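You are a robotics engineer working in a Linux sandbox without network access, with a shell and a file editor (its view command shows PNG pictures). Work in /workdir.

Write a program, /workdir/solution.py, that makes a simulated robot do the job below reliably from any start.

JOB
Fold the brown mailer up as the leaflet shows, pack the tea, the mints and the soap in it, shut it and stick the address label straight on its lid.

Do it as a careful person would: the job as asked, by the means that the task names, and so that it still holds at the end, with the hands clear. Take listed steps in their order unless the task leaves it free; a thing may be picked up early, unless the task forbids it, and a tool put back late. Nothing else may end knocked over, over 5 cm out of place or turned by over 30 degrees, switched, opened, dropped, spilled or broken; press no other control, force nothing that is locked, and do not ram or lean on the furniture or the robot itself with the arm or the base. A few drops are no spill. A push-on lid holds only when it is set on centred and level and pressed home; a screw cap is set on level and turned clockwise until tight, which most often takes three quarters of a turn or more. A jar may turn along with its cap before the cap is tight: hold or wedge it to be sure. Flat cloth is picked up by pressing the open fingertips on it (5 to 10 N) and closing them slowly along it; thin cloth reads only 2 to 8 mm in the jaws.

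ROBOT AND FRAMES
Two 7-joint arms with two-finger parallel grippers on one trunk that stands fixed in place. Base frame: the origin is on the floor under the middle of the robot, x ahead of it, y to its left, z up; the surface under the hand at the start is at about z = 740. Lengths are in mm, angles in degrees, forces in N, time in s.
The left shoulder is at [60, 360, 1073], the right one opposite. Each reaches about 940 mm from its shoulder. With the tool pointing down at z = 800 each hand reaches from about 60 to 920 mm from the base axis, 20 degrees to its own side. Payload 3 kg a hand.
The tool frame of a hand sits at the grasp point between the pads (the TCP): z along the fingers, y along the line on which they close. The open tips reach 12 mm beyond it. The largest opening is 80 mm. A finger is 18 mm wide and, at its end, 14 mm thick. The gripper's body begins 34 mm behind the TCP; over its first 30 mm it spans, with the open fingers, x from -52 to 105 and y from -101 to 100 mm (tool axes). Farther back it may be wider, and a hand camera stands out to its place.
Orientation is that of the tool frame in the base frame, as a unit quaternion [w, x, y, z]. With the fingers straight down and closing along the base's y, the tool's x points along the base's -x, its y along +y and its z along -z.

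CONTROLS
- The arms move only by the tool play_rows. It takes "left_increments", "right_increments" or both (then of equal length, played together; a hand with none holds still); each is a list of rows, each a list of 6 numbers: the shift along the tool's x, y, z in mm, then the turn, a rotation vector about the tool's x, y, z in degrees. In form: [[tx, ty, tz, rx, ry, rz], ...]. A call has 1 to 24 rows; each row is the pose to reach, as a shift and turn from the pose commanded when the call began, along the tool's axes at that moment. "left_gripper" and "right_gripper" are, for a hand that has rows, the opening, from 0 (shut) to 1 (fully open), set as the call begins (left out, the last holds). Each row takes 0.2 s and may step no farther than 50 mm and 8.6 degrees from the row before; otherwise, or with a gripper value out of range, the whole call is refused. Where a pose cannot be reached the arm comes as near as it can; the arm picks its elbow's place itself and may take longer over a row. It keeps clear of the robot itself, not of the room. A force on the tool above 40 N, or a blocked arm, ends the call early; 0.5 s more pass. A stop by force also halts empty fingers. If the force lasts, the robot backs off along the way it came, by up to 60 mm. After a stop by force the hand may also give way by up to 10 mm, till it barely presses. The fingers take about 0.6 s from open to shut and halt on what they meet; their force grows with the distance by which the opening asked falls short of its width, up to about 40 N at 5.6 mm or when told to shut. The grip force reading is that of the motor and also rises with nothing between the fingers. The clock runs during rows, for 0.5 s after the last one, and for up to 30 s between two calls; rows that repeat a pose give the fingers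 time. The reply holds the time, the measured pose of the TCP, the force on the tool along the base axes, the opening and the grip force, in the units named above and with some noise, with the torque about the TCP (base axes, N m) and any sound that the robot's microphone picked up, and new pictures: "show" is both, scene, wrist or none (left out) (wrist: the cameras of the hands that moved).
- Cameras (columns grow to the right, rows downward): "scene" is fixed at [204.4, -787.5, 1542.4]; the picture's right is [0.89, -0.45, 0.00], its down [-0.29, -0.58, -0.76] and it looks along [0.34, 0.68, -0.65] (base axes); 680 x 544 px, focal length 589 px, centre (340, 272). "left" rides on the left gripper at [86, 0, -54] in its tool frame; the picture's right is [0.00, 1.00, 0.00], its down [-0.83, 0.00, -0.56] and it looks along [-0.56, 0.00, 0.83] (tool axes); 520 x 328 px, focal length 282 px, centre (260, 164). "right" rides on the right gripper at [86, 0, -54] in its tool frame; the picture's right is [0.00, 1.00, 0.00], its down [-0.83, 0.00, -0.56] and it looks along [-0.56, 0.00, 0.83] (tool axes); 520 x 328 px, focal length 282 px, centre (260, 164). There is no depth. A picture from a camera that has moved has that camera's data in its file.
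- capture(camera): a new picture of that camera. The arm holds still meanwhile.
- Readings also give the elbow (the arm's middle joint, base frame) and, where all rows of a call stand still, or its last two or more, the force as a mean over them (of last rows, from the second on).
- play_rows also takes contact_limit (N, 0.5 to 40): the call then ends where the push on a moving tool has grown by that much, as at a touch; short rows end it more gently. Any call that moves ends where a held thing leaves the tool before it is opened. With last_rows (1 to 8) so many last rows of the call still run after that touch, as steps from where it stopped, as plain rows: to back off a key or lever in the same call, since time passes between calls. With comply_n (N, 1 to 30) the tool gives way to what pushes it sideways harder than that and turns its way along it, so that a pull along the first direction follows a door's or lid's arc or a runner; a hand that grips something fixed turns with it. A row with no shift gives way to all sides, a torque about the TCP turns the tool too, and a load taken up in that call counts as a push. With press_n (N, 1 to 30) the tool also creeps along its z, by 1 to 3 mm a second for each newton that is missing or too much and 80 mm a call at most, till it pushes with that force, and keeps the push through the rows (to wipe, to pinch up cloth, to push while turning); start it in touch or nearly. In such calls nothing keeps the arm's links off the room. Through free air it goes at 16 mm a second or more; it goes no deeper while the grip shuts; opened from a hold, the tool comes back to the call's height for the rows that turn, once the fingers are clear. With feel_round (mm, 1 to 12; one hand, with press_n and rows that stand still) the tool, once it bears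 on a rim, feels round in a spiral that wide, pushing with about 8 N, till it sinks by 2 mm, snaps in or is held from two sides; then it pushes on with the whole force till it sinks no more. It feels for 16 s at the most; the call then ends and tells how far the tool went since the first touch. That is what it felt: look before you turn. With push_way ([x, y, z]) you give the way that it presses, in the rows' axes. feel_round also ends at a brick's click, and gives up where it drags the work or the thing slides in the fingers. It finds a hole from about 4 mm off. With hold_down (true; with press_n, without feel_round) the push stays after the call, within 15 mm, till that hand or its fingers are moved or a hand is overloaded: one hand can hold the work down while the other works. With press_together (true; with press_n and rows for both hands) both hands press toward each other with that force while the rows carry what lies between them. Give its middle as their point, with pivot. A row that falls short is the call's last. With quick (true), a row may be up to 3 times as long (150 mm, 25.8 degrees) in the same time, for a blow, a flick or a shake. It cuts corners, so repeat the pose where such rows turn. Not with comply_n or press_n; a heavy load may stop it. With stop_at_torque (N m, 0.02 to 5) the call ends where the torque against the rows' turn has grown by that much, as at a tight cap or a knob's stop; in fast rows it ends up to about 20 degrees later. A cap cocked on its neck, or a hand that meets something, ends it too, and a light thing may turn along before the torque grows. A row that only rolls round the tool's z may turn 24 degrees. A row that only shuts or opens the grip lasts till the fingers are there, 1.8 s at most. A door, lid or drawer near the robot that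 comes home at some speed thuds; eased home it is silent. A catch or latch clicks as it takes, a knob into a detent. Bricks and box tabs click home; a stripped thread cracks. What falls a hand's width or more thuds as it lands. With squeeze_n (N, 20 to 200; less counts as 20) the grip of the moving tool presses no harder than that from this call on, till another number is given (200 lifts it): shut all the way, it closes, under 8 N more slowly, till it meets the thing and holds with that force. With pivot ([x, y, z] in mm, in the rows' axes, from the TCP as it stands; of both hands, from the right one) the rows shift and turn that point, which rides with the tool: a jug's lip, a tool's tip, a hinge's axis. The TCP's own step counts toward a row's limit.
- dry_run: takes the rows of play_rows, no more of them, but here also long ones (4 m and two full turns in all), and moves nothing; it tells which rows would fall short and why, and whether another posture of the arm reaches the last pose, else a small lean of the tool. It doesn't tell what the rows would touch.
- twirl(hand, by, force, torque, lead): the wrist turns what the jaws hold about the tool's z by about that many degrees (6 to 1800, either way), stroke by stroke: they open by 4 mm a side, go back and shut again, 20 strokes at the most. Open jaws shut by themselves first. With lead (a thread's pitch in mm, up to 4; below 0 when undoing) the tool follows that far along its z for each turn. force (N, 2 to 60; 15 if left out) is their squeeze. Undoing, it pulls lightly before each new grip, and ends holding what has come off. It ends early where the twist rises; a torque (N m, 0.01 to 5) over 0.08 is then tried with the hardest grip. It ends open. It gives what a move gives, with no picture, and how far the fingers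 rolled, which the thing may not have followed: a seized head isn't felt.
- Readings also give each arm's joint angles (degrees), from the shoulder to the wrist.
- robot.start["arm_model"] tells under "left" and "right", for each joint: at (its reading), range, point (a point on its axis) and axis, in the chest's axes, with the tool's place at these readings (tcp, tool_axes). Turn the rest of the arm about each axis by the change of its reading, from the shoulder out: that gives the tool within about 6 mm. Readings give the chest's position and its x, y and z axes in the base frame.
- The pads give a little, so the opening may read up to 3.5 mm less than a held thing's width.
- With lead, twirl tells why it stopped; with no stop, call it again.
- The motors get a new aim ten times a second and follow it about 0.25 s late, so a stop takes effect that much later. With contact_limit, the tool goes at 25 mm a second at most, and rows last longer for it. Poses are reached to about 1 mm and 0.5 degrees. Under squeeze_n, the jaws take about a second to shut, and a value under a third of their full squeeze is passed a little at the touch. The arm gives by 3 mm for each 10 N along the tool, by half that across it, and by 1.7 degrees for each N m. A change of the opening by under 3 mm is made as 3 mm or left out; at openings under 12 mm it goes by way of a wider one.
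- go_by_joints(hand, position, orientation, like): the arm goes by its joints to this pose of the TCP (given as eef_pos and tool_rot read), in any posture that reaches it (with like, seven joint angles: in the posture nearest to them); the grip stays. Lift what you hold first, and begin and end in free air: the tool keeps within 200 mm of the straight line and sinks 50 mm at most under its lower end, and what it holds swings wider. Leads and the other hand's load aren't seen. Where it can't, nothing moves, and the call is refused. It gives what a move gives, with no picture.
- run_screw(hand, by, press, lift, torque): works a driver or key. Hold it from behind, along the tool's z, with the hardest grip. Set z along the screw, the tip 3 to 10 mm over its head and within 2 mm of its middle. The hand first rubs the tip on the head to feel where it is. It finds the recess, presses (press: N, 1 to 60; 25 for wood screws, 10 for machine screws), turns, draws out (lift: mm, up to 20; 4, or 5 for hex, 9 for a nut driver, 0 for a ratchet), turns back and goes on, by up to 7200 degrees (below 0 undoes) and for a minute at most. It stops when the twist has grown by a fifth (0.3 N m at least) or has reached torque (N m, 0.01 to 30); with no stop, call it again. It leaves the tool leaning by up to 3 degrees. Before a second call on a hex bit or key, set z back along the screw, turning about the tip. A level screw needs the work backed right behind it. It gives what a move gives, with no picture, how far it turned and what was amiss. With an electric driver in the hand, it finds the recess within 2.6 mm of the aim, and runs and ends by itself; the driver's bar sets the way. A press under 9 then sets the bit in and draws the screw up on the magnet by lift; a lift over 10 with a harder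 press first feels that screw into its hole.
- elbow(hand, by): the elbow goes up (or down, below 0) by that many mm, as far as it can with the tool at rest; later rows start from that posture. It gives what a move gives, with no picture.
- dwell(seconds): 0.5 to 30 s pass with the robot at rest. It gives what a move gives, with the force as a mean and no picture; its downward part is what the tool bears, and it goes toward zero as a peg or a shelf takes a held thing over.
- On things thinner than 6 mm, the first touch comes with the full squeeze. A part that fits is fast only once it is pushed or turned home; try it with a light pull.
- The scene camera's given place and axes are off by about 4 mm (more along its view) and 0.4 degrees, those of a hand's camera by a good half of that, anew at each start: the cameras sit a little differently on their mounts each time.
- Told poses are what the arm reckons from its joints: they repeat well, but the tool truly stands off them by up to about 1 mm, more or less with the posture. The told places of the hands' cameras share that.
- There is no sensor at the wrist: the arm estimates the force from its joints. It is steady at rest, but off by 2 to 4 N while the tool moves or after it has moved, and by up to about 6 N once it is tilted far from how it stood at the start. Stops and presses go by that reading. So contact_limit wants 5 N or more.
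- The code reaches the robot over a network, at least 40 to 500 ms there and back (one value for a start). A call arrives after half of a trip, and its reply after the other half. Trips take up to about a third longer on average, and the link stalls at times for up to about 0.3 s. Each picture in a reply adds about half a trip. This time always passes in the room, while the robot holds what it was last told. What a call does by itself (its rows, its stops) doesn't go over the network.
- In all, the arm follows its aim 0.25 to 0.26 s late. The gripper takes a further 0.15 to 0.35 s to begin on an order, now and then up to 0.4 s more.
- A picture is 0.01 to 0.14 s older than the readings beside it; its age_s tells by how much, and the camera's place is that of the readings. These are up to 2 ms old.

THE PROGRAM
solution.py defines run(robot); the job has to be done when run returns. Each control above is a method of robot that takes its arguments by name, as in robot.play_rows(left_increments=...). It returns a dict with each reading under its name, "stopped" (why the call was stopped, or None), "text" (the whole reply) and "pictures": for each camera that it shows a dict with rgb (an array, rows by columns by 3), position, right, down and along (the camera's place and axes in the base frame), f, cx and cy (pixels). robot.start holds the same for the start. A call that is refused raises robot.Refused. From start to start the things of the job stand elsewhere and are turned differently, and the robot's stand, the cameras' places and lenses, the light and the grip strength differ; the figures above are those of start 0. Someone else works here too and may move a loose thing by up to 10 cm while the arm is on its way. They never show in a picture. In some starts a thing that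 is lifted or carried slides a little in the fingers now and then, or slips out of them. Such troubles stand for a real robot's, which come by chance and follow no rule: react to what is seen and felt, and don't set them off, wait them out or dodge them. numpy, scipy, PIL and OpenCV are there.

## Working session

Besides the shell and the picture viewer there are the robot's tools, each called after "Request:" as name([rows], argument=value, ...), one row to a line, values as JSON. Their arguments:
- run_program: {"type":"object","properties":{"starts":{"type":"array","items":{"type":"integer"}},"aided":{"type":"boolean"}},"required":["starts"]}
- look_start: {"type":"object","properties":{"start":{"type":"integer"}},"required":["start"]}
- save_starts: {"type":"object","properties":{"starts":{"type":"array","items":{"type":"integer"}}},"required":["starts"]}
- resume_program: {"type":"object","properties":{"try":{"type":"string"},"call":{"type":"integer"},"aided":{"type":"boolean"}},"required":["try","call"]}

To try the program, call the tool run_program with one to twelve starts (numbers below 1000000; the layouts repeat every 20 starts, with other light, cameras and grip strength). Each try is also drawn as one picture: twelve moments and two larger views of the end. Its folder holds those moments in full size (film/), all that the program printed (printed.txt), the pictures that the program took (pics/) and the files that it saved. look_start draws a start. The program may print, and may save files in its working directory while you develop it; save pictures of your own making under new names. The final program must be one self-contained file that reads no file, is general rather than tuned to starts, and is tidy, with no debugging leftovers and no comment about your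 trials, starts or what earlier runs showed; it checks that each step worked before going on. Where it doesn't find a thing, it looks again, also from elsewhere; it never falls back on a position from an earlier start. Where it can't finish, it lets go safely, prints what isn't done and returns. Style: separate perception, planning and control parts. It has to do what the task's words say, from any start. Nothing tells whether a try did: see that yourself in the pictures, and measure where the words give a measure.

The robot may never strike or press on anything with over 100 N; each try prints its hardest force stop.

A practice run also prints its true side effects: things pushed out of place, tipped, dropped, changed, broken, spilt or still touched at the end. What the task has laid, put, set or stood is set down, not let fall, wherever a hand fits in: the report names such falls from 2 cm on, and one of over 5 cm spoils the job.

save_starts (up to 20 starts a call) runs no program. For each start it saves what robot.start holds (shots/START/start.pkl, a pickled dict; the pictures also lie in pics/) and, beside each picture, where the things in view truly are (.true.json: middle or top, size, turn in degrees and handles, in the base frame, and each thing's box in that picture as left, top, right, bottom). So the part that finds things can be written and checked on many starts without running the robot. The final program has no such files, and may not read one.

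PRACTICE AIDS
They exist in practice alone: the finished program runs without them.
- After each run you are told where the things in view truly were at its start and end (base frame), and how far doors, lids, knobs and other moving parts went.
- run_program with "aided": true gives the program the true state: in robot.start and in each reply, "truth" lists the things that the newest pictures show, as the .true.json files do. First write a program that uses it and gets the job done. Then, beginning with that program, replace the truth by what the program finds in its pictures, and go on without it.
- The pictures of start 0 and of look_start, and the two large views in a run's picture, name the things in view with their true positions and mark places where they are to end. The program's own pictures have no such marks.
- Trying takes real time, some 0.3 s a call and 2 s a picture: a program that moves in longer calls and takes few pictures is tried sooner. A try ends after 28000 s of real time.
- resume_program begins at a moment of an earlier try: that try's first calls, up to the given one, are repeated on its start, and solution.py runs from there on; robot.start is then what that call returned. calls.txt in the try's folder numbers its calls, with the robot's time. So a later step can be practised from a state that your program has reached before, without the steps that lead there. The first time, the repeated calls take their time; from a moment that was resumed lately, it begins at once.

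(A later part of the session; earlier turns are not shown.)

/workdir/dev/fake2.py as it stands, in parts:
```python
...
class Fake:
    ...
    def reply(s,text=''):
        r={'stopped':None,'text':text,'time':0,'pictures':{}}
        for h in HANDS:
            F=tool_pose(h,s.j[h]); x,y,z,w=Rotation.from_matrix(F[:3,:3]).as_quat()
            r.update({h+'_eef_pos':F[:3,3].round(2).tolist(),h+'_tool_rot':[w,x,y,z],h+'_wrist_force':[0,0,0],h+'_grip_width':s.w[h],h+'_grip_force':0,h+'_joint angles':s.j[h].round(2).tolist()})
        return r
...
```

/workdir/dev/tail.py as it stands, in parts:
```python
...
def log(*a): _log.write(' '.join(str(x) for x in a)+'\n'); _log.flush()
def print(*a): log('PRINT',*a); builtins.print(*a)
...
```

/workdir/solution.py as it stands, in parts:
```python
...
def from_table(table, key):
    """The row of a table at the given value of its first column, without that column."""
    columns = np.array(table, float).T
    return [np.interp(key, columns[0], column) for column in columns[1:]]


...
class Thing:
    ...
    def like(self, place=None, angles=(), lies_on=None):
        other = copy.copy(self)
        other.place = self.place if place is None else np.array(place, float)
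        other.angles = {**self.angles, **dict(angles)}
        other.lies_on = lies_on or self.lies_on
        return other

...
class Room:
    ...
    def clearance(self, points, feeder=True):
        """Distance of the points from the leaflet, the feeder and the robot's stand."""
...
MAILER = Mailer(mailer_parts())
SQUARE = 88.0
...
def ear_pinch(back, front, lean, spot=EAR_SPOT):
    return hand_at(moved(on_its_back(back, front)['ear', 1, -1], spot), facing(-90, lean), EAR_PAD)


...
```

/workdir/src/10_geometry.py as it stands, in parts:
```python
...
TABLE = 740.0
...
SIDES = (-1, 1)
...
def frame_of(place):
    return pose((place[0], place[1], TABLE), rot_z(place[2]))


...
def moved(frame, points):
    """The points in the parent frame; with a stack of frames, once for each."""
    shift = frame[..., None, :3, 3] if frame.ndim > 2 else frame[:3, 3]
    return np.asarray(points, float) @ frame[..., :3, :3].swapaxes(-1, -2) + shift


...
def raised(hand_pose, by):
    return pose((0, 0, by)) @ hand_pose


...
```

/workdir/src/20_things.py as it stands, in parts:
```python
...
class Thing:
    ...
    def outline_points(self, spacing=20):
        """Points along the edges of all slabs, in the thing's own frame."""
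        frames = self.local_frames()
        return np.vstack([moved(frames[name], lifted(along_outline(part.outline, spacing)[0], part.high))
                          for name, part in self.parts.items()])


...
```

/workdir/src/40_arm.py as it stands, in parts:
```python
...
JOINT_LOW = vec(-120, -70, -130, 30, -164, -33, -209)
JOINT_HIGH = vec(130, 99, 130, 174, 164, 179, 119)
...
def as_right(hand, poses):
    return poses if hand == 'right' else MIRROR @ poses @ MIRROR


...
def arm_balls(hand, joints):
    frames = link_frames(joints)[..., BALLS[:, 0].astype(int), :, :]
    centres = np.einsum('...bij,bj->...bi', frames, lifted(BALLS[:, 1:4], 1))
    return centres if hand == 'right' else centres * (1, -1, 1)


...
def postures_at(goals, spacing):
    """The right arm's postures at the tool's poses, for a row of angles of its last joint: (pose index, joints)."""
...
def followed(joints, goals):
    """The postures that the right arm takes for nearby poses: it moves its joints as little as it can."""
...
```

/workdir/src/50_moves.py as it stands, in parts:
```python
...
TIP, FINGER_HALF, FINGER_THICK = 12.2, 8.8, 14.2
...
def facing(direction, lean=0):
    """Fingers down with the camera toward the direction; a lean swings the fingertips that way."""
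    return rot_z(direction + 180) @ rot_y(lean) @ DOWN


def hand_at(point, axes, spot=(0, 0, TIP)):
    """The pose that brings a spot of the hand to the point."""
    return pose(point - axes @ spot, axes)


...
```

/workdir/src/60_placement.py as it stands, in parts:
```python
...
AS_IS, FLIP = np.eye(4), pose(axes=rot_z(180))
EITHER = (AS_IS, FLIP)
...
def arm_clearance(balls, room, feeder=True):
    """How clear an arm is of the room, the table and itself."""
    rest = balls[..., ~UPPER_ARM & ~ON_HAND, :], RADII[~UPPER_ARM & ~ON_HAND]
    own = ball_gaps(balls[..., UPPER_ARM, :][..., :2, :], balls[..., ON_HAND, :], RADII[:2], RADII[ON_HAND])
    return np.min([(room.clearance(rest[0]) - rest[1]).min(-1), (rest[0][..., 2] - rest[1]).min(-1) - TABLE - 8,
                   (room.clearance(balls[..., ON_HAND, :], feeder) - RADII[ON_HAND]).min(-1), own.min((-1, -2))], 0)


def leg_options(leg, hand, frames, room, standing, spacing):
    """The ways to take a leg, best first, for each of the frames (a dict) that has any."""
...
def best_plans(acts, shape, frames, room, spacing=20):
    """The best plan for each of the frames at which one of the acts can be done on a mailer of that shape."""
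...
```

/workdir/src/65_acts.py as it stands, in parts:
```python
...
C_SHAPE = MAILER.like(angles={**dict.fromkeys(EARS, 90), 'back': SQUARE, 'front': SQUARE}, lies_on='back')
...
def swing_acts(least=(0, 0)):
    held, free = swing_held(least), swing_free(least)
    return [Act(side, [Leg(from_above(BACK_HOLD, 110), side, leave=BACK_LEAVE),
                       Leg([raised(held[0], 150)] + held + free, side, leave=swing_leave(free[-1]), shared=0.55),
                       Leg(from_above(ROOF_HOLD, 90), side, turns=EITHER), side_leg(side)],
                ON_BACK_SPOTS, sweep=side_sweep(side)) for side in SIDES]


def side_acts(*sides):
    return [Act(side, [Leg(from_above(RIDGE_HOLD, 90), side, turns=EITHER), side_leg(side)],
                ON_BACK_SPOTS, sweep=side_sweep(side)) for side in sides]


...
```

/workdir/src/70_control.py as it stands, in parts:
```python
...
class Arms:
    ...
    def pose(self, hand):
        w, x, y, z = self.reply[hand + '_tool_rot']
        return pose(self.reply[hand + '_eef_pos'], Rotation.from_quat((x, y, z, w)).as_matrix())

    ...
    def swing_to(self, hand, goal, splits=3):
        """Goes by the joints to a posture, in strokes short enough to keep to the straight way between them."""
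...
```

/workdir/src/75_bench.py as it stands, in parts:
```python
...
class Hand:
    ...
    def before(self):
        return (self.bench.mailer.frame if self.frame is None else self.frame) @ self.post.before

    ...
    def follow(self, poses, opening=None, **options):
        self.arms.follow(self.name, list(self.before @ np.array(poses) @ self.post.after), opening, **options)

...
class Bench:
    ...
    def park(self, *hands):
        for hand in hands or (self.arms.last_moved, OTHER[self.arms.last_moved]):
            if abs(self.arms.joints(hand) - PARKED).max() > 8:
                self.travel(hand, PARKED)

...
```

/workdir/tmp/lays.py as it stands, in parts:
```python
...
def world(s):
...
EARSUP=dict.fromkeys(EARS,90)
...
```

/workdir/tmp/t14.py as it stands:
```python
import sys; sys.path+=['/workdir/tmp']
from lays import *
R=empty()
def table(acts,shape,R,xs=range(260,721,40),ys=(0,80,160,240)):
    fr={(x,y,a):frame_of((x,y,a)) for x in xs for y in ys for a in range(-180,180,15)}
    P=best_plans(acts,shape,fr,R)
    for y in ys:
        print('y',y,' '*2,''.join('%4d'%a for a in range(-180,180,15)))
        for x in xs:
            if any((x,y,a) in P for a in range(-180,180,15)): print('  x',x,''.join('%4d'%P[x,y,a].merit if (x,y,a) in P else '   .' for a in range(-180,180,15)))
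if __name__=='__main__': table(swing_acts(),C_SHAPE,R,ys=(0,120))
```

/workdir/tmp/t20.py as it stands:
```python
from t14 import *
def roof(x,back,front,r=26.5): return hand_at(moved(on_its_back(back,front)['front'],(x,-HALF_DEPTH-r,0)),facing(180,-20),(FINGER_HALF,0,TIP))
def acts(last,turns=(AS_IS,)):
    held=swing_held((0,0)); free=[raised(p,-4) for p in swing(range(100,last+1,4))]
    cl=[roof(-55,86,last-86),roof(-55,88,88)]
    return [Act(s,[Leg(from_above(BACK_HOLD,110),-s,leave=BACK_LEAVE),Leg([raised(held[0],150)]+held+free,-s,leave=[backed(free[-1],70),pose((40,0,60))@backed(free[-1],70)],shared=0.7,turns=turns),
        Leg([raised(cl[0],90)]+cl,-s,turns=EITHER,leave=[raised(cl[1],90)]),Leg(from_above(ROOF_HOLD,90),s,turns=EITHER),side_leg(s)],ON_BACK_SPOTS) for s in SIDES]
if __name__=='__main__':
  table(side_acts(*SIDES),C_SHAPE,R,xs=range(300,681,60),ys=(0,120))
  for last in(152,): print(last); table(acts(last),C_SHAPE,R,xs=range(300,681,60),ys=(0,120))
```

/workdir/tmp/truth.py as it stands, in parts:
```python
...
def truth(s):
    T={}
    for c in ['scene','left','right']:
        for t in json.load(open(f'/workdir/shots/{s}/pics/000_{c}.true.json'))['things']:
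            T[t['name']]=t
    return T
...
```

```bash
cd /workdir/tmp && cat > t21.py <<'E'
from t20 import *
A=range(-60,21,10); xs=range(300,461,40)
for last,turns in((152,(AS_IS,)),(152,(FLIP,)),(128,(AS_IS,)),(104,EITHER)):
  a=acts(last,turns)[1]
  for y in (80,):
    fr={(x,t):frame_of((x,y,t)) for x in xs for t in A}
    Ps=[best_plans([a._replace(hands=(h,),legs=a.legs[i:j])],C_SHAPE,fr,R,12) for h,i,j in(('left',0,1),('right',1,2),('left',0,2),('right',1,3),('left',2,4))]
    print(last,turns[0][0,0],'y',y,'holder / swinger / h+s / s+closer / closer+roofer, yaw',list(A))
    for x in xs: print(x,' | '.join(''.join('%3d'%P[x,t].merit if (x,t) in P else '  .' for t in A) for P in Ps))
E
python t21.py
```

```text
152 1.0 y 80 holder / swinger / h+s / s+closer / closer+roofer, yaw [-60, -50, -40, -30, -20, -10, 0, 10, 20]
300  24 24 24 24 12  6  .  7  4 |   .  .  .  .  .  .  .  .  . |   .  .  .  .  .  .  .  .  . |   .  .  .  .  .  .  .  .  . |   .  .  .  .  .  .  3  7 11
340  24 24 24 24 24 13  9  7  9 |   .  .  .  .  .  .  .  .  . |   .  .  .  .  .  .  .  .  . |   .  .  .  .  .  .  .  .  . |   .  .  .  .  .  .  .  7 12
380  24 24 24 24 24 22 16 10  9 |   .  .  .  .  .  .  .  .  . |   .  .  .  .  .  .  .  .  . |   .  .  .  .  .  .  .  .  . |   .  .  .  .  .  .  .  6  7
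420  24 24 24 24 24 24 23 17 15 |   .  .  .  .  .  .  .  .  . |   .  .  .  .  .  .  .  .  . |   .  .  .  .  .  .  .  .  . |   .  .  .  .  .  .  .  .  7
460  23 24 24 24 24 24 24 24 17 |   .  .  .  .  .  .  .  5  9 |   .  .  .  .  .  .  .  5  9 |   .  .  .  .  .  .  .  5  . |   .  .  .  .  .  .  .  .  7
152 -1.0 y 80 holder / swinger / h+s / s+closer / closer+roofer, yaw [-60, -50, -40, -30, -20, -10, 0, 10, 20]
300  24 24 24 24 12  6  .  7  4 |   .  .  .  .  .  .  .  .  . |   .  .  .  .  .  .  .  .  . |   .  .  .  .  .  .  .  .  . |   .  .  .  .  .  .  3  7 11
340  24 24 24 24 24 13  9  7  9 |   .  .  .  .  .  .  .  .  . |   .  .  .  .  .  .  .  .  . |   .  .  .  .  .  .  .  .  . |   .  .  .  .  .  .  .  7 12
380  24 24 24 24 24 22 16 10  9 |   .  .  .  .  .  .  .  .  . |   .  .  .  .  .  .  .  .  . |   .  .  .  .  .  .  .  .  . |   .  .  .  .  .  .  .  6  7
420  24 24 24 24 24 24 23 17 15 |   .  .  .  .  .  .  .  .  . |   .  .  .  .  .  .  .  .  . |   .  .  .  .  .  .  .  .  . |   .  .  .  .  .  .  .  .  7
460  23 24 24 24 24 24 24 24 17 |   .  .  .  .  .  .  .  5  5 |   .  .  .  .  .  .  .  5  5 |   .  .  .  .  .  .  .  5  . |   .  .  .  .  .  .  .  .  7
128 1.0 y 80 holder / swinger / h+s / s+closer / closer+roofer, yaw [-60, -50, -40, -30, -20, -10, 0, 10, 20]
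300  24 24 24 24 12  6  .  7  4 |   .  .  .  .  .  .  .  .  . |   .  .  .  .  .  .  .  .  . |   .  .  .  .  .  .  .  .  . |   .  .  .  .  .  .  3  7 11
340  24 24 24 24 24 13  9  7  9 |   7  3  6  3  6  4  6  6  . |   7  3  6  3  6  4  6  6  . |   .  .  .  .  .  .  .  .  . |   .  .  .  .  .  .  .  6 14
380  24 24 24 24 24 22 16 10  9 |   8 14 21 23 24 20 16  6  6 |   8 14 21 23 24 20 16  6  6 |   .  .  .  .  .  .  .  5  6 |   .  .  .  .  .  .  .  6  7
420  24 24 24 24 24 24 23 17 15 |  12  . 10 24 23 23 24 23 16 |  12  . 10 24 23 23 23 17 15 |   .  .  .  .  .  .  .  3  4 |   .  .  .  .  .  .  .  3  7
460  23 24 24 24 24 24 24 24 17 |   .  .  . 10 24 24 24 24 24 |   .  .  . 10 24 24 24 24 15 |   .  .  .  .  .  .  .  .  6 |   .  .  .  .  .  .  .  .  7
104 1.0 y 80 holder / swinger / h+s / s+closer / closer+roofer, yaw [-60, -50, -40, -30, -20, -10, 0, 10, 20]
300  24 24 24 24 12  6  .  7  4 |   .  .  .  .  .  .  .  .  . |   .  .  .  .  .  .  .  .  . |   .  .  .  .  .  .  .  .  . |   .  .  .  .  .  .  3  6 11
340  24 24 24 24 24 13  9  7  9 |   8  3  6  3  6 11 11  9  9 |   8  3  6  3  6 11  9  7  9 |   .  .  .  .  .  .  .  9  9 |   .  .  .  .  .  .  .  6 13
380  24 24 24 24 24 22 16 10  9 |  22 23 21 23 24 21 21 21 21 |  22 23 21 23 24 21 16  7  9 |   .  .  .  .  .  .  .  9 10 |   .  .  .  .  .  .  .  6  7
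420  24 24 24 24 24 24 23 17 15 |  24 24 24 24 23 23 24 23 23 |  22 24 24 24 23 23 23 17 15 |   .  .  .  .  .  .  .  5 10 |   .  .  .  .  .  .  .  5  7
460  23 24 24 24 24 24 24 24 17 |  24 24 24 24 24 24 24 24 24 |  21 22 22 24 24 24 24 24 15 |   .  .  .  .  .  .  .  .  9 |   .  .  .  .  .  .  .  .  6
```

```bash
cd /workdir/tmp && cat > t22.py <<'E'
from t14 import *
out=C_SHAPE.outline_points(45); out=out[out[:,2]>30]
T=truth(2); print({k:(v['centre'],v.get('size'),v.get('yaw')) for k,v in T.items() if 'leaf' in k}); T=truth(3); print({k:(v['centre'],v.get('size'),v.get('yaw')) for k,v in T.items() if 'leaf' in k})
R,M=world(2)
a=swing_acts()[1]; A=range(-105,-54,10); xs=range(220,381,40)
for y in (-80,0,80,160):
    fr={(x,t):frame_of((x,y,t)) for x in xs for t in A}
    O=[leg_options(l,h,fr,R,out,8) for l,h in zip(a.legs,('left','right')*2)]
    P=best_plans([side_acts(1)[0]._replace(hands=('left',))],C_SHAPE,fr,R,8)
    print('y',y,'holder / swinger / worker / side_act, yaw',list(A))
    for x in xs: print(x,' | '.join(''.join('%3d'%max(o.merit for o in o_[x,t]) if (x,t) in o_ else '  .' for t in A) for o_ in (O[0],O[1],O[3])),'|',''.join('%3d'%P[x,t].merit if (x,t) in P else '  .' for t in A))
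E
python t22.py
```

```text
{'leaflet': ([787.0, -12.0, 873.0], [420.0, 193.0, 265.0], -89.0)}
{}
y -80 holder / swinger / worker / side_act, yaw [-105, -95, -85, -75, -65, -55]
220  24 24 24 24 24 24 |   .  .  .  .  .  . |   .  .  .  .  7 14 |   .  .  .  .  6  9
260  24 24 24 24 24 24 |   .  .  .  .  .  . |   .  .  .  5  8 13 |   .  .  .  5  8 13
300  24 24 24 24 24 24 |   .  .  .  .  .  . |   .  .  .  .  .  . |   .  .  .  .  .  .
340  10 13 20 24 24 24 |   .  .  .  .  .  . |   .  .  .  .  .  . |   .  .  .  .  .  .
380   .  .  . 13 23 24 |   .  .  .  .  .  . |   .  .  .  .  .  . |   .  .  .  .  .  .
y 0 holder / swinger / worker / side_act, yaw [-105, -95, -85, -75, -65, -55]
220  24 24 24 24 24 21 |   .  .  .  .  .  . |   .  .  .  3 11 18 |   .  .  .  3  5  8
260  24 24 24 24 24 24 |   .  .  .  .  .  3 |   .  .  .  5  8  . |   .  .  .  5  8  .
300  24 24 24 24 24 24 |   .  .  .  4  5  . |   .  .  .  .  .  . |   .  .  .  .  .  .
340  10 13 18 24 24 24 |   .  .  .  .  .  . |   .  .  .  .  .  . |   .  .  .  .  .  .
380   .  .  . 10 23 24 |   .  .  .  .  .  . |   .  .  .  .  .  . |   .  .  .  .  .  .
y 80 holder / swinger / worker / side_act, yaw [-105, -95, -85, -75, -65, -55]
220  24 24 24 24 24 17 |   .  .  .  .  .  4 |   .  .  . 10 15  . |   .  .  .  .  .  .
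260  24 24 24 24 24 24 |   .  .  .  .  8  . |   .  .  6  4  .  . |   .  .  6  4  .  .
300  24 24 24 24 24 24 |   .  .  3  6  .  . |   .  .  .  .  .  . |   .  .  .  .  .  .
340  10 10 18 24 24 24 |   .  .  .  .  .  . |   .  .  .  .  .  . |   .  .  .  .  .  .
380   .  .  . 10 24 24 |   .  .  .  .  .  . |   .  .  .  .  .  . |   .  .  .  .  .  .
y 160 holder / swinger / worker / side_act, yaw [-105, -95, -85, -75, -65, -55]
220  24 24 24 24 24 19 |   .  .  .  .  .  . |   .  5 12 14  .  . |   .  .  .  .  .  .
260  24 24 24 24 24 24 |   .  .  .  .  .  . |   6 11  9  .  .  . |   .  .  .  .  .  .
300  24 24 24 24 24 24 |   .  .  5  .  .  . |   8  .  .  .  .  . |   8  .  .  .  .  .
340   8 13 24 24 24 24 |   .  .  .  .  .  . |   .  .  .  .  .  . |   .  .  .  .  .  .
380   .  .  5 24 24 24 |   .  .  .  .  .  . |   .  .  .  .  .  . |   .  .  .  .  .  .
```

Request:
look_start(start=2)

```text
time: 0.0
left_eef_pos: [553.6, 387.8, 1058.8]
left_tool_rot: [0.0, 0.0, 1.0, 0.0]
left_wrist_force: [0.0, 0.0, 0.0]
left_torque: [0.0, 0.0, 0.0]
left_grip_width: 80.0
left_grip_force: 0.0
left_joint angles: [-3.4, -8.2, 0.2, 130.0, 0.0, 58.2, -3.2]
left_elbow: [96.1, 362.1, 1398.0]
right_eef_pos: [618.4, -181.8, 1033.7]
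right_tool_rot: [0.0, 0.0, 1.0, 0.0]
right_wrist_force: [0.0, 0.0, 0.0]
right_torque: [0.0, 0.0, 0.0]
right_grip_width: 80.0
right_grip_force: 0.0
right_joint angles: [12.0, 8.6, 5.9, 113.4, -1.0, 58.1, 18.4]
right_elbow: [184.0, -324.9, 1372.9]
chest position: [-0.0, -0.0, 1072.8]
chest axes: [[1.0, 0.0, 0.0], [0.0, 1.0, 0.0], [0.0, 0.0, 1.0]]
pictures: runs/070_start2/pics/000_scene.png, runs/070_start2/pics/000_right.png, runs/070_start2/pics/000_left.png
```

View /workdir/runs/070_start2/pics/000_scene.png

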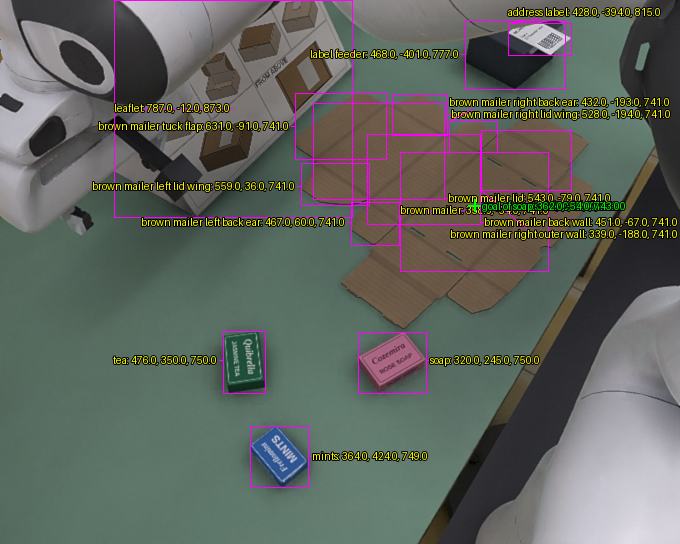

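```bash
cd /workdir/tmp && cat > why.py <<'E'
from t14 import *
def why(leg,hand,place,R,n=3):
    for after in leg.afters:
        path=as_right(hand,frame_of(place)@leg.before@leg.path@after); idx,j=postures_at(path[:1],6); T=[j]
        for k in range(len(path)): T.append(followed(T[-1],np.repeat(path[k:k+1],len(j),0)))
        T=np.stack(T[1:],1); d=np.abs(np.diff(T,axis=1,prepend=T[:,:1]))
        M=np.concatenate([T-JOINT_LOW,JOINT_HIGH-T,40-1.2*d],2); c=arm_clearance(arm_balls(hand,T),R)/2
        M=np.concatenate([M,c[...,None]],2); m=M.min((1,2)); names=[f'q{i}{w}' for w in('lo','hi','jump') for i in range(1,8)]+['clear']
        print(place,hand,len(path))
        for i in np.argsort(-m)[:n]:
            mm=M[i].min(0); o=np.argsort(mm)[:3]
            print('   ',T[i,0].round(),T[i,-3].round(),[(names[a],int(mm[a]),int(M[i,:,a].argmin())) for a in o])
if __name__=='__main__':
    np.set_printoptions(suppress=True,linewidth=200)
    R,M=world(2); a=swing_acts()[1]
    for p in((240,0,-60),(240,-80,-60),(220,80,-70),(260,-80,-55),(300,-80,-50)): why(a.legs[1],'right',p,R,2)
    for p in((260,80,-65),(300,0,-65),(300,-80,-45),(260,0,-55)): why(a.legs[3],'right',p,R,2)
E
python why.py
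```

```text
(240, 0, -60) right 25
    [-66.  85. 111. 172. -68.  88.  76.] [ -2.  86.  73.  71. -38. 127.  46.] [('clear', -4, 0), ('q4hi', 0, 1), ('q2hi', 11, 21)]
    [-74.  70. 118. 173. -60.  74.  70.] [  2.  75.  60.  72. -27. 121.  39.] [('clear', -10, 0), ('q4hi', 0, 1), ('q3hi', 11, 0)]
(240, -80, -60) right 25
(220, 80, -70) right 25
    [-35.  92. 105. 160. -77.  97. 106.] [ -4. 100.  87.  71. -44. 124.  64.] [('clear', -8, 2), ('q2hi', -4, 21), ('q4hi', 12, 2)]
    [-42.  69. 108. 162. -66.  76. 100.] [ -1.  85.  71.  73. -29. 116.  54.] [('clear', -8, 2), ('q7hi', 9, 3), ('q4hi', 11, 1)]
(260, -80, -55) right 25
(300, -80, -50) right 25
    [-92.  86. 111. 171. -69.  89.  40.] [  2.  83.  68.  61. -47. 135.  28.] [('clear', -3, 0), ('q4hi', 0, 1), ('q2hi', 13, 0)]
    [-16. -68.  61. 173.  59.  72. -50.] [-112.  -74.  127.   64.   30.  127.  -28.] [('q2lo', -4, 22), ('q4hi', 0, 1), ('q1lo', 2, 24)]
(260, 80, -65) right 28
    [-90.  20. 122. 152. -26.  41.  28.] [-131.  -72.  162.   47.   31.  128.   11.] [('q4jump', -52, 16), ('q3hi', -35, 17), ('q4lo', -34, 15)]
    [ 90. -20. -58. 152. -26.  41.  28.] [ 49.  72. -18.  47.  31. 128.  11.] [('q4jump', -52, 16), ('q4lo', -34, 15), ('q5jump', -20, 2)]
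(300, 0, -65) right 28
    [ 116.   92. -102.  146.   81.   98.  -56.] [ 65.  85. -67.  54.  57. 139. -15.] [('clear', -11, 3), ('q4jump', -8, 16), ('q4lo', -1, 16)]
    [ 27. -11.  -6. 154.  -2.  38.  -2.] [ 32.  65.   4.  59.   8. 121.  11.] [('clear', -16, 15), ('q4lo', -5, 15), ('q2hi', 14, 15)]
(300, -80, -45) right 28
    [109.  46. -94. 140.  56.  60. -68.] [ 64.  70. -39.  64.  19. 122. -23.] [('q4lo', 4, 14), ('q4jump', 5, 15), ('clear', 6, 14)]
    [-82.  19.  97. 143. -29.  43.  -8.] [ 23.  66.  27.  63. -22. 123.   7.] [('q4lo', 4, 14), ('clear', 6, 14), ('q4jump', 11, 17)]
(260, 0, -55) right 28
    [ 32. -11.  -7. 153.  -2.  38.  -8.] [ 42.  63.  -0.  62.   7. 121.   6.] [('q4jump', 2, 17), ('q4lo', 3, 16), ('clear', 8, 15)]
    [  7. -11.  20. 153.   6.  38. -14.] [ 29.  65.  21.  62.  -6. 121.  16.] [('q4jump', 2, 17), ('q4lo', 3, 16), ('clear', 8, 15)]
```

```bash
cd /workdir && cat > tmp/x1.py <<'E'
def experiment(b):
    a=b.arms; b.park()
    for x,y in((260,-290+60),(135,-120),(100,-100),(135,0)):
        P=hand_at((x,y,TABLE+90),facing(-90 if x>200 else 0,0 if x>200 else -20))
        js=postures_at(P[None],10)[1]; m=np.minimum(js-JOINT_LOW,JOINT_HIGH-js).min(1)
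        log(x,y,len(js),m.max() if len(js) else None)
        if not len(js): continue
        try:
            a.swing_to('right',js[m.argmax()]); a.follow('right',[raised(P,-70)],0,step=15)
            try: a.follow('right',[raised(P,-140)],step=3,contact_limit=6)
            except Setback as e: log('stop',e)
            T=a.pose('right'); log('  tip',moved(T,[(s*FINGER_HALF,0,TIP) for s in SIDES]),a.reply['right_wrist_force'])
            a.follow('right',[raised(P,60)])
        except Setback as e: log('failed',e)
E
./dv x=tmp/x1.py
```

```text
(no output)
```

Request:
run_program(starts=[2], aided=true)

```text
start 2: the program ran to its end; ended at 32 s after 24 calls; force stops 0; side effects: none; picture: runs/071_start2/film.png
truly, at the start (base frame, mm): brown mailer middle [358.0, -54.0, 741.0], turned -98.0 degrees; tea middle [476.0, 350.0, 750.0], turned 134.0 degrees; brown mailer inside top [362.0, -54.0, 743.0], turned -98.0 degrees; mints middle [364.0, 424.0, 749.0], turned -14.0 degrees; soap middle [320.0, 245.0, 750.0], turned -113.0 degrees; address label middle [428.0, -394.0, 815.0], turned -99.0 degrees; brown mailer tuck flap middle [631.0, -91.0, 741.0], turned to -0.0 degrees (shut 90.0, open 0.0); brown mailer right lid wing middle [528.0, -194.0, 741.0], turned to 0.0 degrees (shut 90.0, open 0.0); leaflet middle [787.0, -12.0, 873.0], turned -89.0 degrees; brown mailer lid middle [543.0, -79.0, 741.0], turned to -0.0 degrees (shut 90.0, open 0.0); brown mailer right back ear middle [432.0, -193.0, 741.0], turned to 0.0 degrees (shut 90.0, open 0.0); brown mailer back wall middle [451.0, -67.0, 741.0], turned to -0.0 degrees (shut 90.0, open 0.0); label feeder middle [468.0, -401.0, 777.0], turned -99.0 degrees; brown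 mailer left lid wing middle [559.0, 36.0, 741.0], turned to 0.0 degrees (shut 90.0, open 0.0); brown mailer right outer wall middle [339.0, -188.0, 741.0], turned to 0.0 degrees (shut 90.0, open 0.0); brown mailer left back ear middle [467.0, 60.0, 741.0], turned to 0.0 degrees (shut 90.0, open 0.0)
truly, at the end (base frame, mm): brown mailer middle [358.0, -54.0, 741.0], turned -98.0 degrees; tea middle [476.0, 350.0, 750.0], turned 134.0 degrees; brown mailer inside top [362.0, -54.0, 743.0], turned -98.0 degrees; mints middle [364.0, 424.0, 749.0], turned -14.0 degrees; soap middle [320.0, 245.0, 750.0], turned -113.0 degrees; address label middle [428.0, -394.0, 815.0], turned -99.0 degrees; brown mailer front wall middle [265.0, -41.0, 741.0], turned to 0.0 degrees (shut 90.0, open 0.0); brown mailer left front ear middle [284.0, 85.0, 741.0], turned to -0.0 degrees (shut 90.0, open 0.0); brown mailer right front ear middle [249.0, -167.0, 741.0], turned to -0.0 degrees (shut 90.0, open 0.0); brown mailer left outer wall middle [377.0, 81.0, 741.0], turned to 0.0 degrees (shut 90.0, open 0.0); brown mailer left wall top middle [382.0, 117.0, 741.0], turned to 0.0 degrees (shut 90.0, open 0.0); brown mailer right outer wall middle [339.0, -188.0, 741.0], turned to 0.0 degrees (shut 90.0, open 0.0); brown mailer left inner wall middle [386.0, 151.0, 741.0], turned to 0.0 degrees (shut 90.0, open 0.0); brown mailer right wall top middle [334.0, -224.0, 741.0], turned to 0.0 degrees (shut 90.0, open 0.0); brown mailer back wall middle [451.0, -67.0, 741.0], turned to -0.0 degrees (shut 90.0, open 0.0); brown mailer right inner wall middle [330.0, -259.0, 741.0], turned to 0.0 degrees (shut 90.0, open 0.0)
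truly, parts that move: brown mailer tuck flap turns from 90 (shut) to 0 (open) degrees: -0 at the start, -0 to -0 on the way, -0 at the end; brown mailer right lid wing turns from 90 (shut) to 0 (open) degrees: 0 at the start, 0 to 0 on the way, 0 at the end; brown mailer lid turns from 90 (shut) to 0 (open) degrees: -0 at the start, -0 to -0 on the way, -0 at the end; brown mailer right back ear turns from 90 (shut) to 0 (open) degrees: 0 at the start, 0 to 0 on the way, 0 at the end; brown mailer back wall turns from 90 (shut) to 0 (open) degrees: -0 at the start, -0 to -0 on the way, -0 at the end; brown mailer left lid wing turns from 90 (shut) to 0 (open) degrees: 0 at the start, 0 to 0 on the way, 0 at the end; brown mailer right outer wall turns from 90 (shut) to 0 (open) degrees: 0 at the start, 0 to 0 on the way, 0 at the end; brown mailer left back ear turns from 90 (shut) to 0 (open) degrees: 0 at the start, 0 to 0 on the way, 0 at the end
```

```bash
cd /workdir && cat runs/071*/log.txt | cut -c1-200; ls runs/071*/ runs/071*/film | head -40
```

```text
260 -230 14 10.400522306689766
   #6 play_rows right hand out of reach, approached as far as the arm can: row 5 (row 5: joint 3 at its end (1 is at the shoulder); short by 4.0 mm and 0.0 degrees)
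stop right hand out of reach, approached as far as the arm can: row 5 (row 5: joint 3 at its end (1 is at the shoulder); short by 4.0 mm and 0.0 degrees)
  tip [[ 261.4 -223.2  748.5]
 [ 261.4 -240.8  748.7]] [0.0, 0.5, -1.6]
135 -120 12 4.248358311552494
   #9 REFUSED go_by_joints it found no way there; nothing moved
   #10 REFUSED go_by_joints it found no way there; nothing moved
   #11 REFUSED go_by_joints it found no way there; nothing moved
   #13 REFUSED go_by_joints it found no way there; nothing moved
failed it found no way there; nothing moved
100 -100 12 5.007301204945918
   #14 REFUSED go_by_joints it found no way there; nothing moved
   #15 REFUSED go_by_joints it found no way there; nothing moved
   #16 REFUSED go_by_joints it found no way there; nothing moved
   #17 REFUSED go_by_joints it found no way there; nothing moved
failed it found no way there; nothing moved
135 0 11 20.967437001575036
   #21 play_rows right hand out of reach, approached as far as the arm can: row 6 (row 6: the arm would meet the robot's body; short by 4.0 mm and 0.0 degrees)
stop right hand out of reach, approached as far as the arm can: row 6 (row 6: the arm would meet the robot's body; short by 4.0 mm and 0.0 degrees)
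  tip [[126.7   0.3 750. ]
 [143.2   0.3 743.9]] [1.0, -0.7, -0.3]
END #22 t=32 real=21
    brown mailer [358.0, -54.0, 741.0] -98.0 0 [740.0, 743.0]
    inside -98.0
    address label [428.0, -394.0, 815.0] -99.0 0 [814.0, 816.0]
    tea [476.0, 350.0, 750.0] 134.0 0 [740.0, 761.0]
    mints [364.0, 424.0, 749.0] -14.0 0 [740.0, 758.0]
    soap [320.0, 245.0, 750.0] -113.0 0 [740.0, 761.0]
runs/071_start2/:
calls.txt
caps.pkl
film
film.png
log.txt
moves.txt
pics
printed.txt
solution.py

runs/071_start2/film:
00_0s.png
01_6s.png
02_6s.png
03_12s.png
04_12s.png
05_17s.png
06_17s.png
07_24s.png
08_24s.png
09_30s.png
10_30s.png
11_32s.png
```

```bash
cd /workdir/tmp && cat > t23.py <<'E'
from t14 import *
import solution as S
def mk(l0):
    def swing(folds, least=(0, 0)):
        table = [(0, 0, 0, l0), (25, 25, 0, l0-5), (50, 50, 0, l0/2-10), (80, 75, 5, -12+l0/8), (96, 80, 16, -12), (140, 85, 55, 30),(2 * SQUARE, SQUARE, SQUARE, 65)]
        walls = [np.maximum(from_table(table, fold)[:2], least) for fold in folds]
        return [ear_pinch(back, front, from_table(table, back + front)[2]) for back, front in walls]
    S.swing=swing
def places(R,shape):
    out=shape.outline_points(30); P=np.array([(x,y,a) for x in range(180,601,20) for y in range(-320,401,20) if (x+y)%40==0 for a in range(-180,180,5)],float)
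    ok=[]
    for p in P:
        pts=moved(frame_of(p),out)
        if R.clearance(pts).min()>12: ok.append(tuple(p))
    return {p:frame_of(p) for p in ok}
for s in map(int,sys.argv[1:]):
    R,M=world(s)
    for least in((0,0),(34,0)):
        fr=places(R,MAILER.like(angles={**EARSUP,'back':least[0]},lies_on='back'))
        for l0 in(0,25):
            mk(l0); P=best_plans(swing_acts(least),C_SHAPE,fr,R,10); b=sorted(P,key=lambda n:-P[n].merit)
            print(s,least,l0,len(fr),len(P),sum(P[n].merit>6 for n in P),sum(P[n].merit>9 for n in P),[(*map(int,n),int(P[n].merit)) for n in b[:5]],flush=True)
E
(python t23.py 2 3 > o1 &  python t23.py 10 5 > o2; wait); cat o1 o2
```

```text
Traceback (most recent call last):
  File "/workdir/tmp/t23.py", line 22, in <module>
    print(s,least,l0,len(fr),len(P),sum(P[n].merit>6 for n in P),sum(P[n].merit>9 for n in P),[(*map(int,n),int(P[n].merit)) for n in b[:5]],flush=True)
    ~~~~~^^^^^^^^^^^^^^^^^^^^^^^^^^^^^^^^^^^^^^^^^^^^^^^^^^^^^^^^^^^^^^^^^^^^^^^^^^^^^^^^^^^^^^^^^^^^^^^^^^^^^^^^^^^^^^^^^^^^^^^^^^^^^^^^^^^^^^^^^^^^^^^
TypeError: print() got an unexpected keyword argument 'flush'
Traceback (most recent call last):
  File "/workdir/tmp/t23.py", line 22, in <module>
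    print(s,least,l0,len(fr),len(P),sum(P[n].merit>6 for n in P),sum(P[n].merit>9 for n in P),[(*map(int,n),int(P[n].merit)) for n in b[:5]],flush=True)
    ~~~~~^^^^^^^^^^^^^^^^^^^^^^^^^^^^^^^^^^^^^^^^^^^^^^^^^^^^^^^^^^^^^^^^^^^^^^^^^^^^^^^^^^^^^^^^^^^^^^^^^^^^^^^^^^^^^^^^^^^^^^^^^^^^^^^^^^^^^^^^^^^^^^^
TypeError: print() got an unexpected keyword argument 'flush'
```

```bash
cd /workdir/tmp && sed -i 's/,flush=True//' t23.py && (python t23.py 2 3 > o1 &  python t23.py 10 5 > o2; wait); cat o1 o2
```

```text
2 (0, 0) 0 3431 0 0 0 []
2 (0, 0) 25 3431 57 12 3 [(320, 200, -110, 10), (320, 160, -110, 10), (320, 280, -110, 9), (340, 220, -115, 8), (320, 240, -110, 8)]
2 (34, 0) 0 5644 210 77 29 [(600, 0, 75, 14), (580, 60, 85, 14), (580, -60, 95, 14), (600, 0, 105, 12), (600, -40, 105, 12)]
2 (34, 0) 25 5644 314 133 53 [(600, 40, 80, 17), (600, -40, 100, 17), (600, 80, 85, 15), (600, -80, 95, 15), (600, 40, 85, 15)]
3 (0, 0) 0 2481 18 0 0 [(560, 40, 85, 5), (400, 160, -125, 5), (540, 60, 95, 5), (300, 20, -85, 5), (300, -20, -95, 4)]
3 (0, 0) 25 2481 175 103 48 [(340, 220, -110, 15), (340, 180, -105, 13), (320, 160, -100, 13), (320, 200, -100, 13), (340, 140, -105, 13)]
3 (34, 0) 0 4979 300 120 27 [(600, 40, 80, 17), (600, 80, 85, 16), (600, 80, 90, 15), (600, 40, 85, 15), (580, 60, 85, 14)]
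3 (34, 0) 25 4979 442 214 90 [(600, 40, 80, 17), (600, 80, 85, 16), (600, 80, 90, 15), (600, 40, 85, 15), (280, -40, -105, 15)]
10 (0, 0) 0 2221 0 0 0 []
10 (0, 0) 25 2221 31 7 1 [(320, 160, -110, 10), (320, 0, -90, 8), (340, 60, -100, 7), (340, 140, -110, 7), (360, 320, -120, 7)]
10 (34, 0) 0 4151 92 18 6 [(580, 60, 80, 10), (580, -60, 100, 10), (600, 40, 80, 9), (580, 20, 90, 9), (580, -20, 100, 9)]
10 (34, 0) 25 4151 153 40 14 [(580, 100, 85, 11), (580, 60, 85, 11), (580, 60, 80, 10), (580, -60, 100, 10), (580, 140, 90, 10)]
5 (0, 0) 0 5275 32 1 0 [(400, 240, -120, 7), (380, 260, -115, 5), (420, 180, -125, 5), (400, 280, -115, 5), (400, 160, -125, 5)]
5 (0, 0) 25 5275 262 148 73 [(360, 200, -115, 16), (340, 220, -105, 15), (360, 240, -115, 15), (340, 220, -110, 15), (380, 220, -120, 14)]
5 (34, 0) 0 7227 351 146 42 [(600, 40, 80, 17), (600, 80, 85, 16), (600, 80, 90, 15), (600, 40, 85, 15), (600, 0, 75, 14)]
5 (34, 0) 25 7227 539 248 103 [(600, 40, 80, 17), (600, 80, 85, 16), (600, 80, 90, 15), (600, 40, 85, 15), (280, 40, -75, 15)]
```

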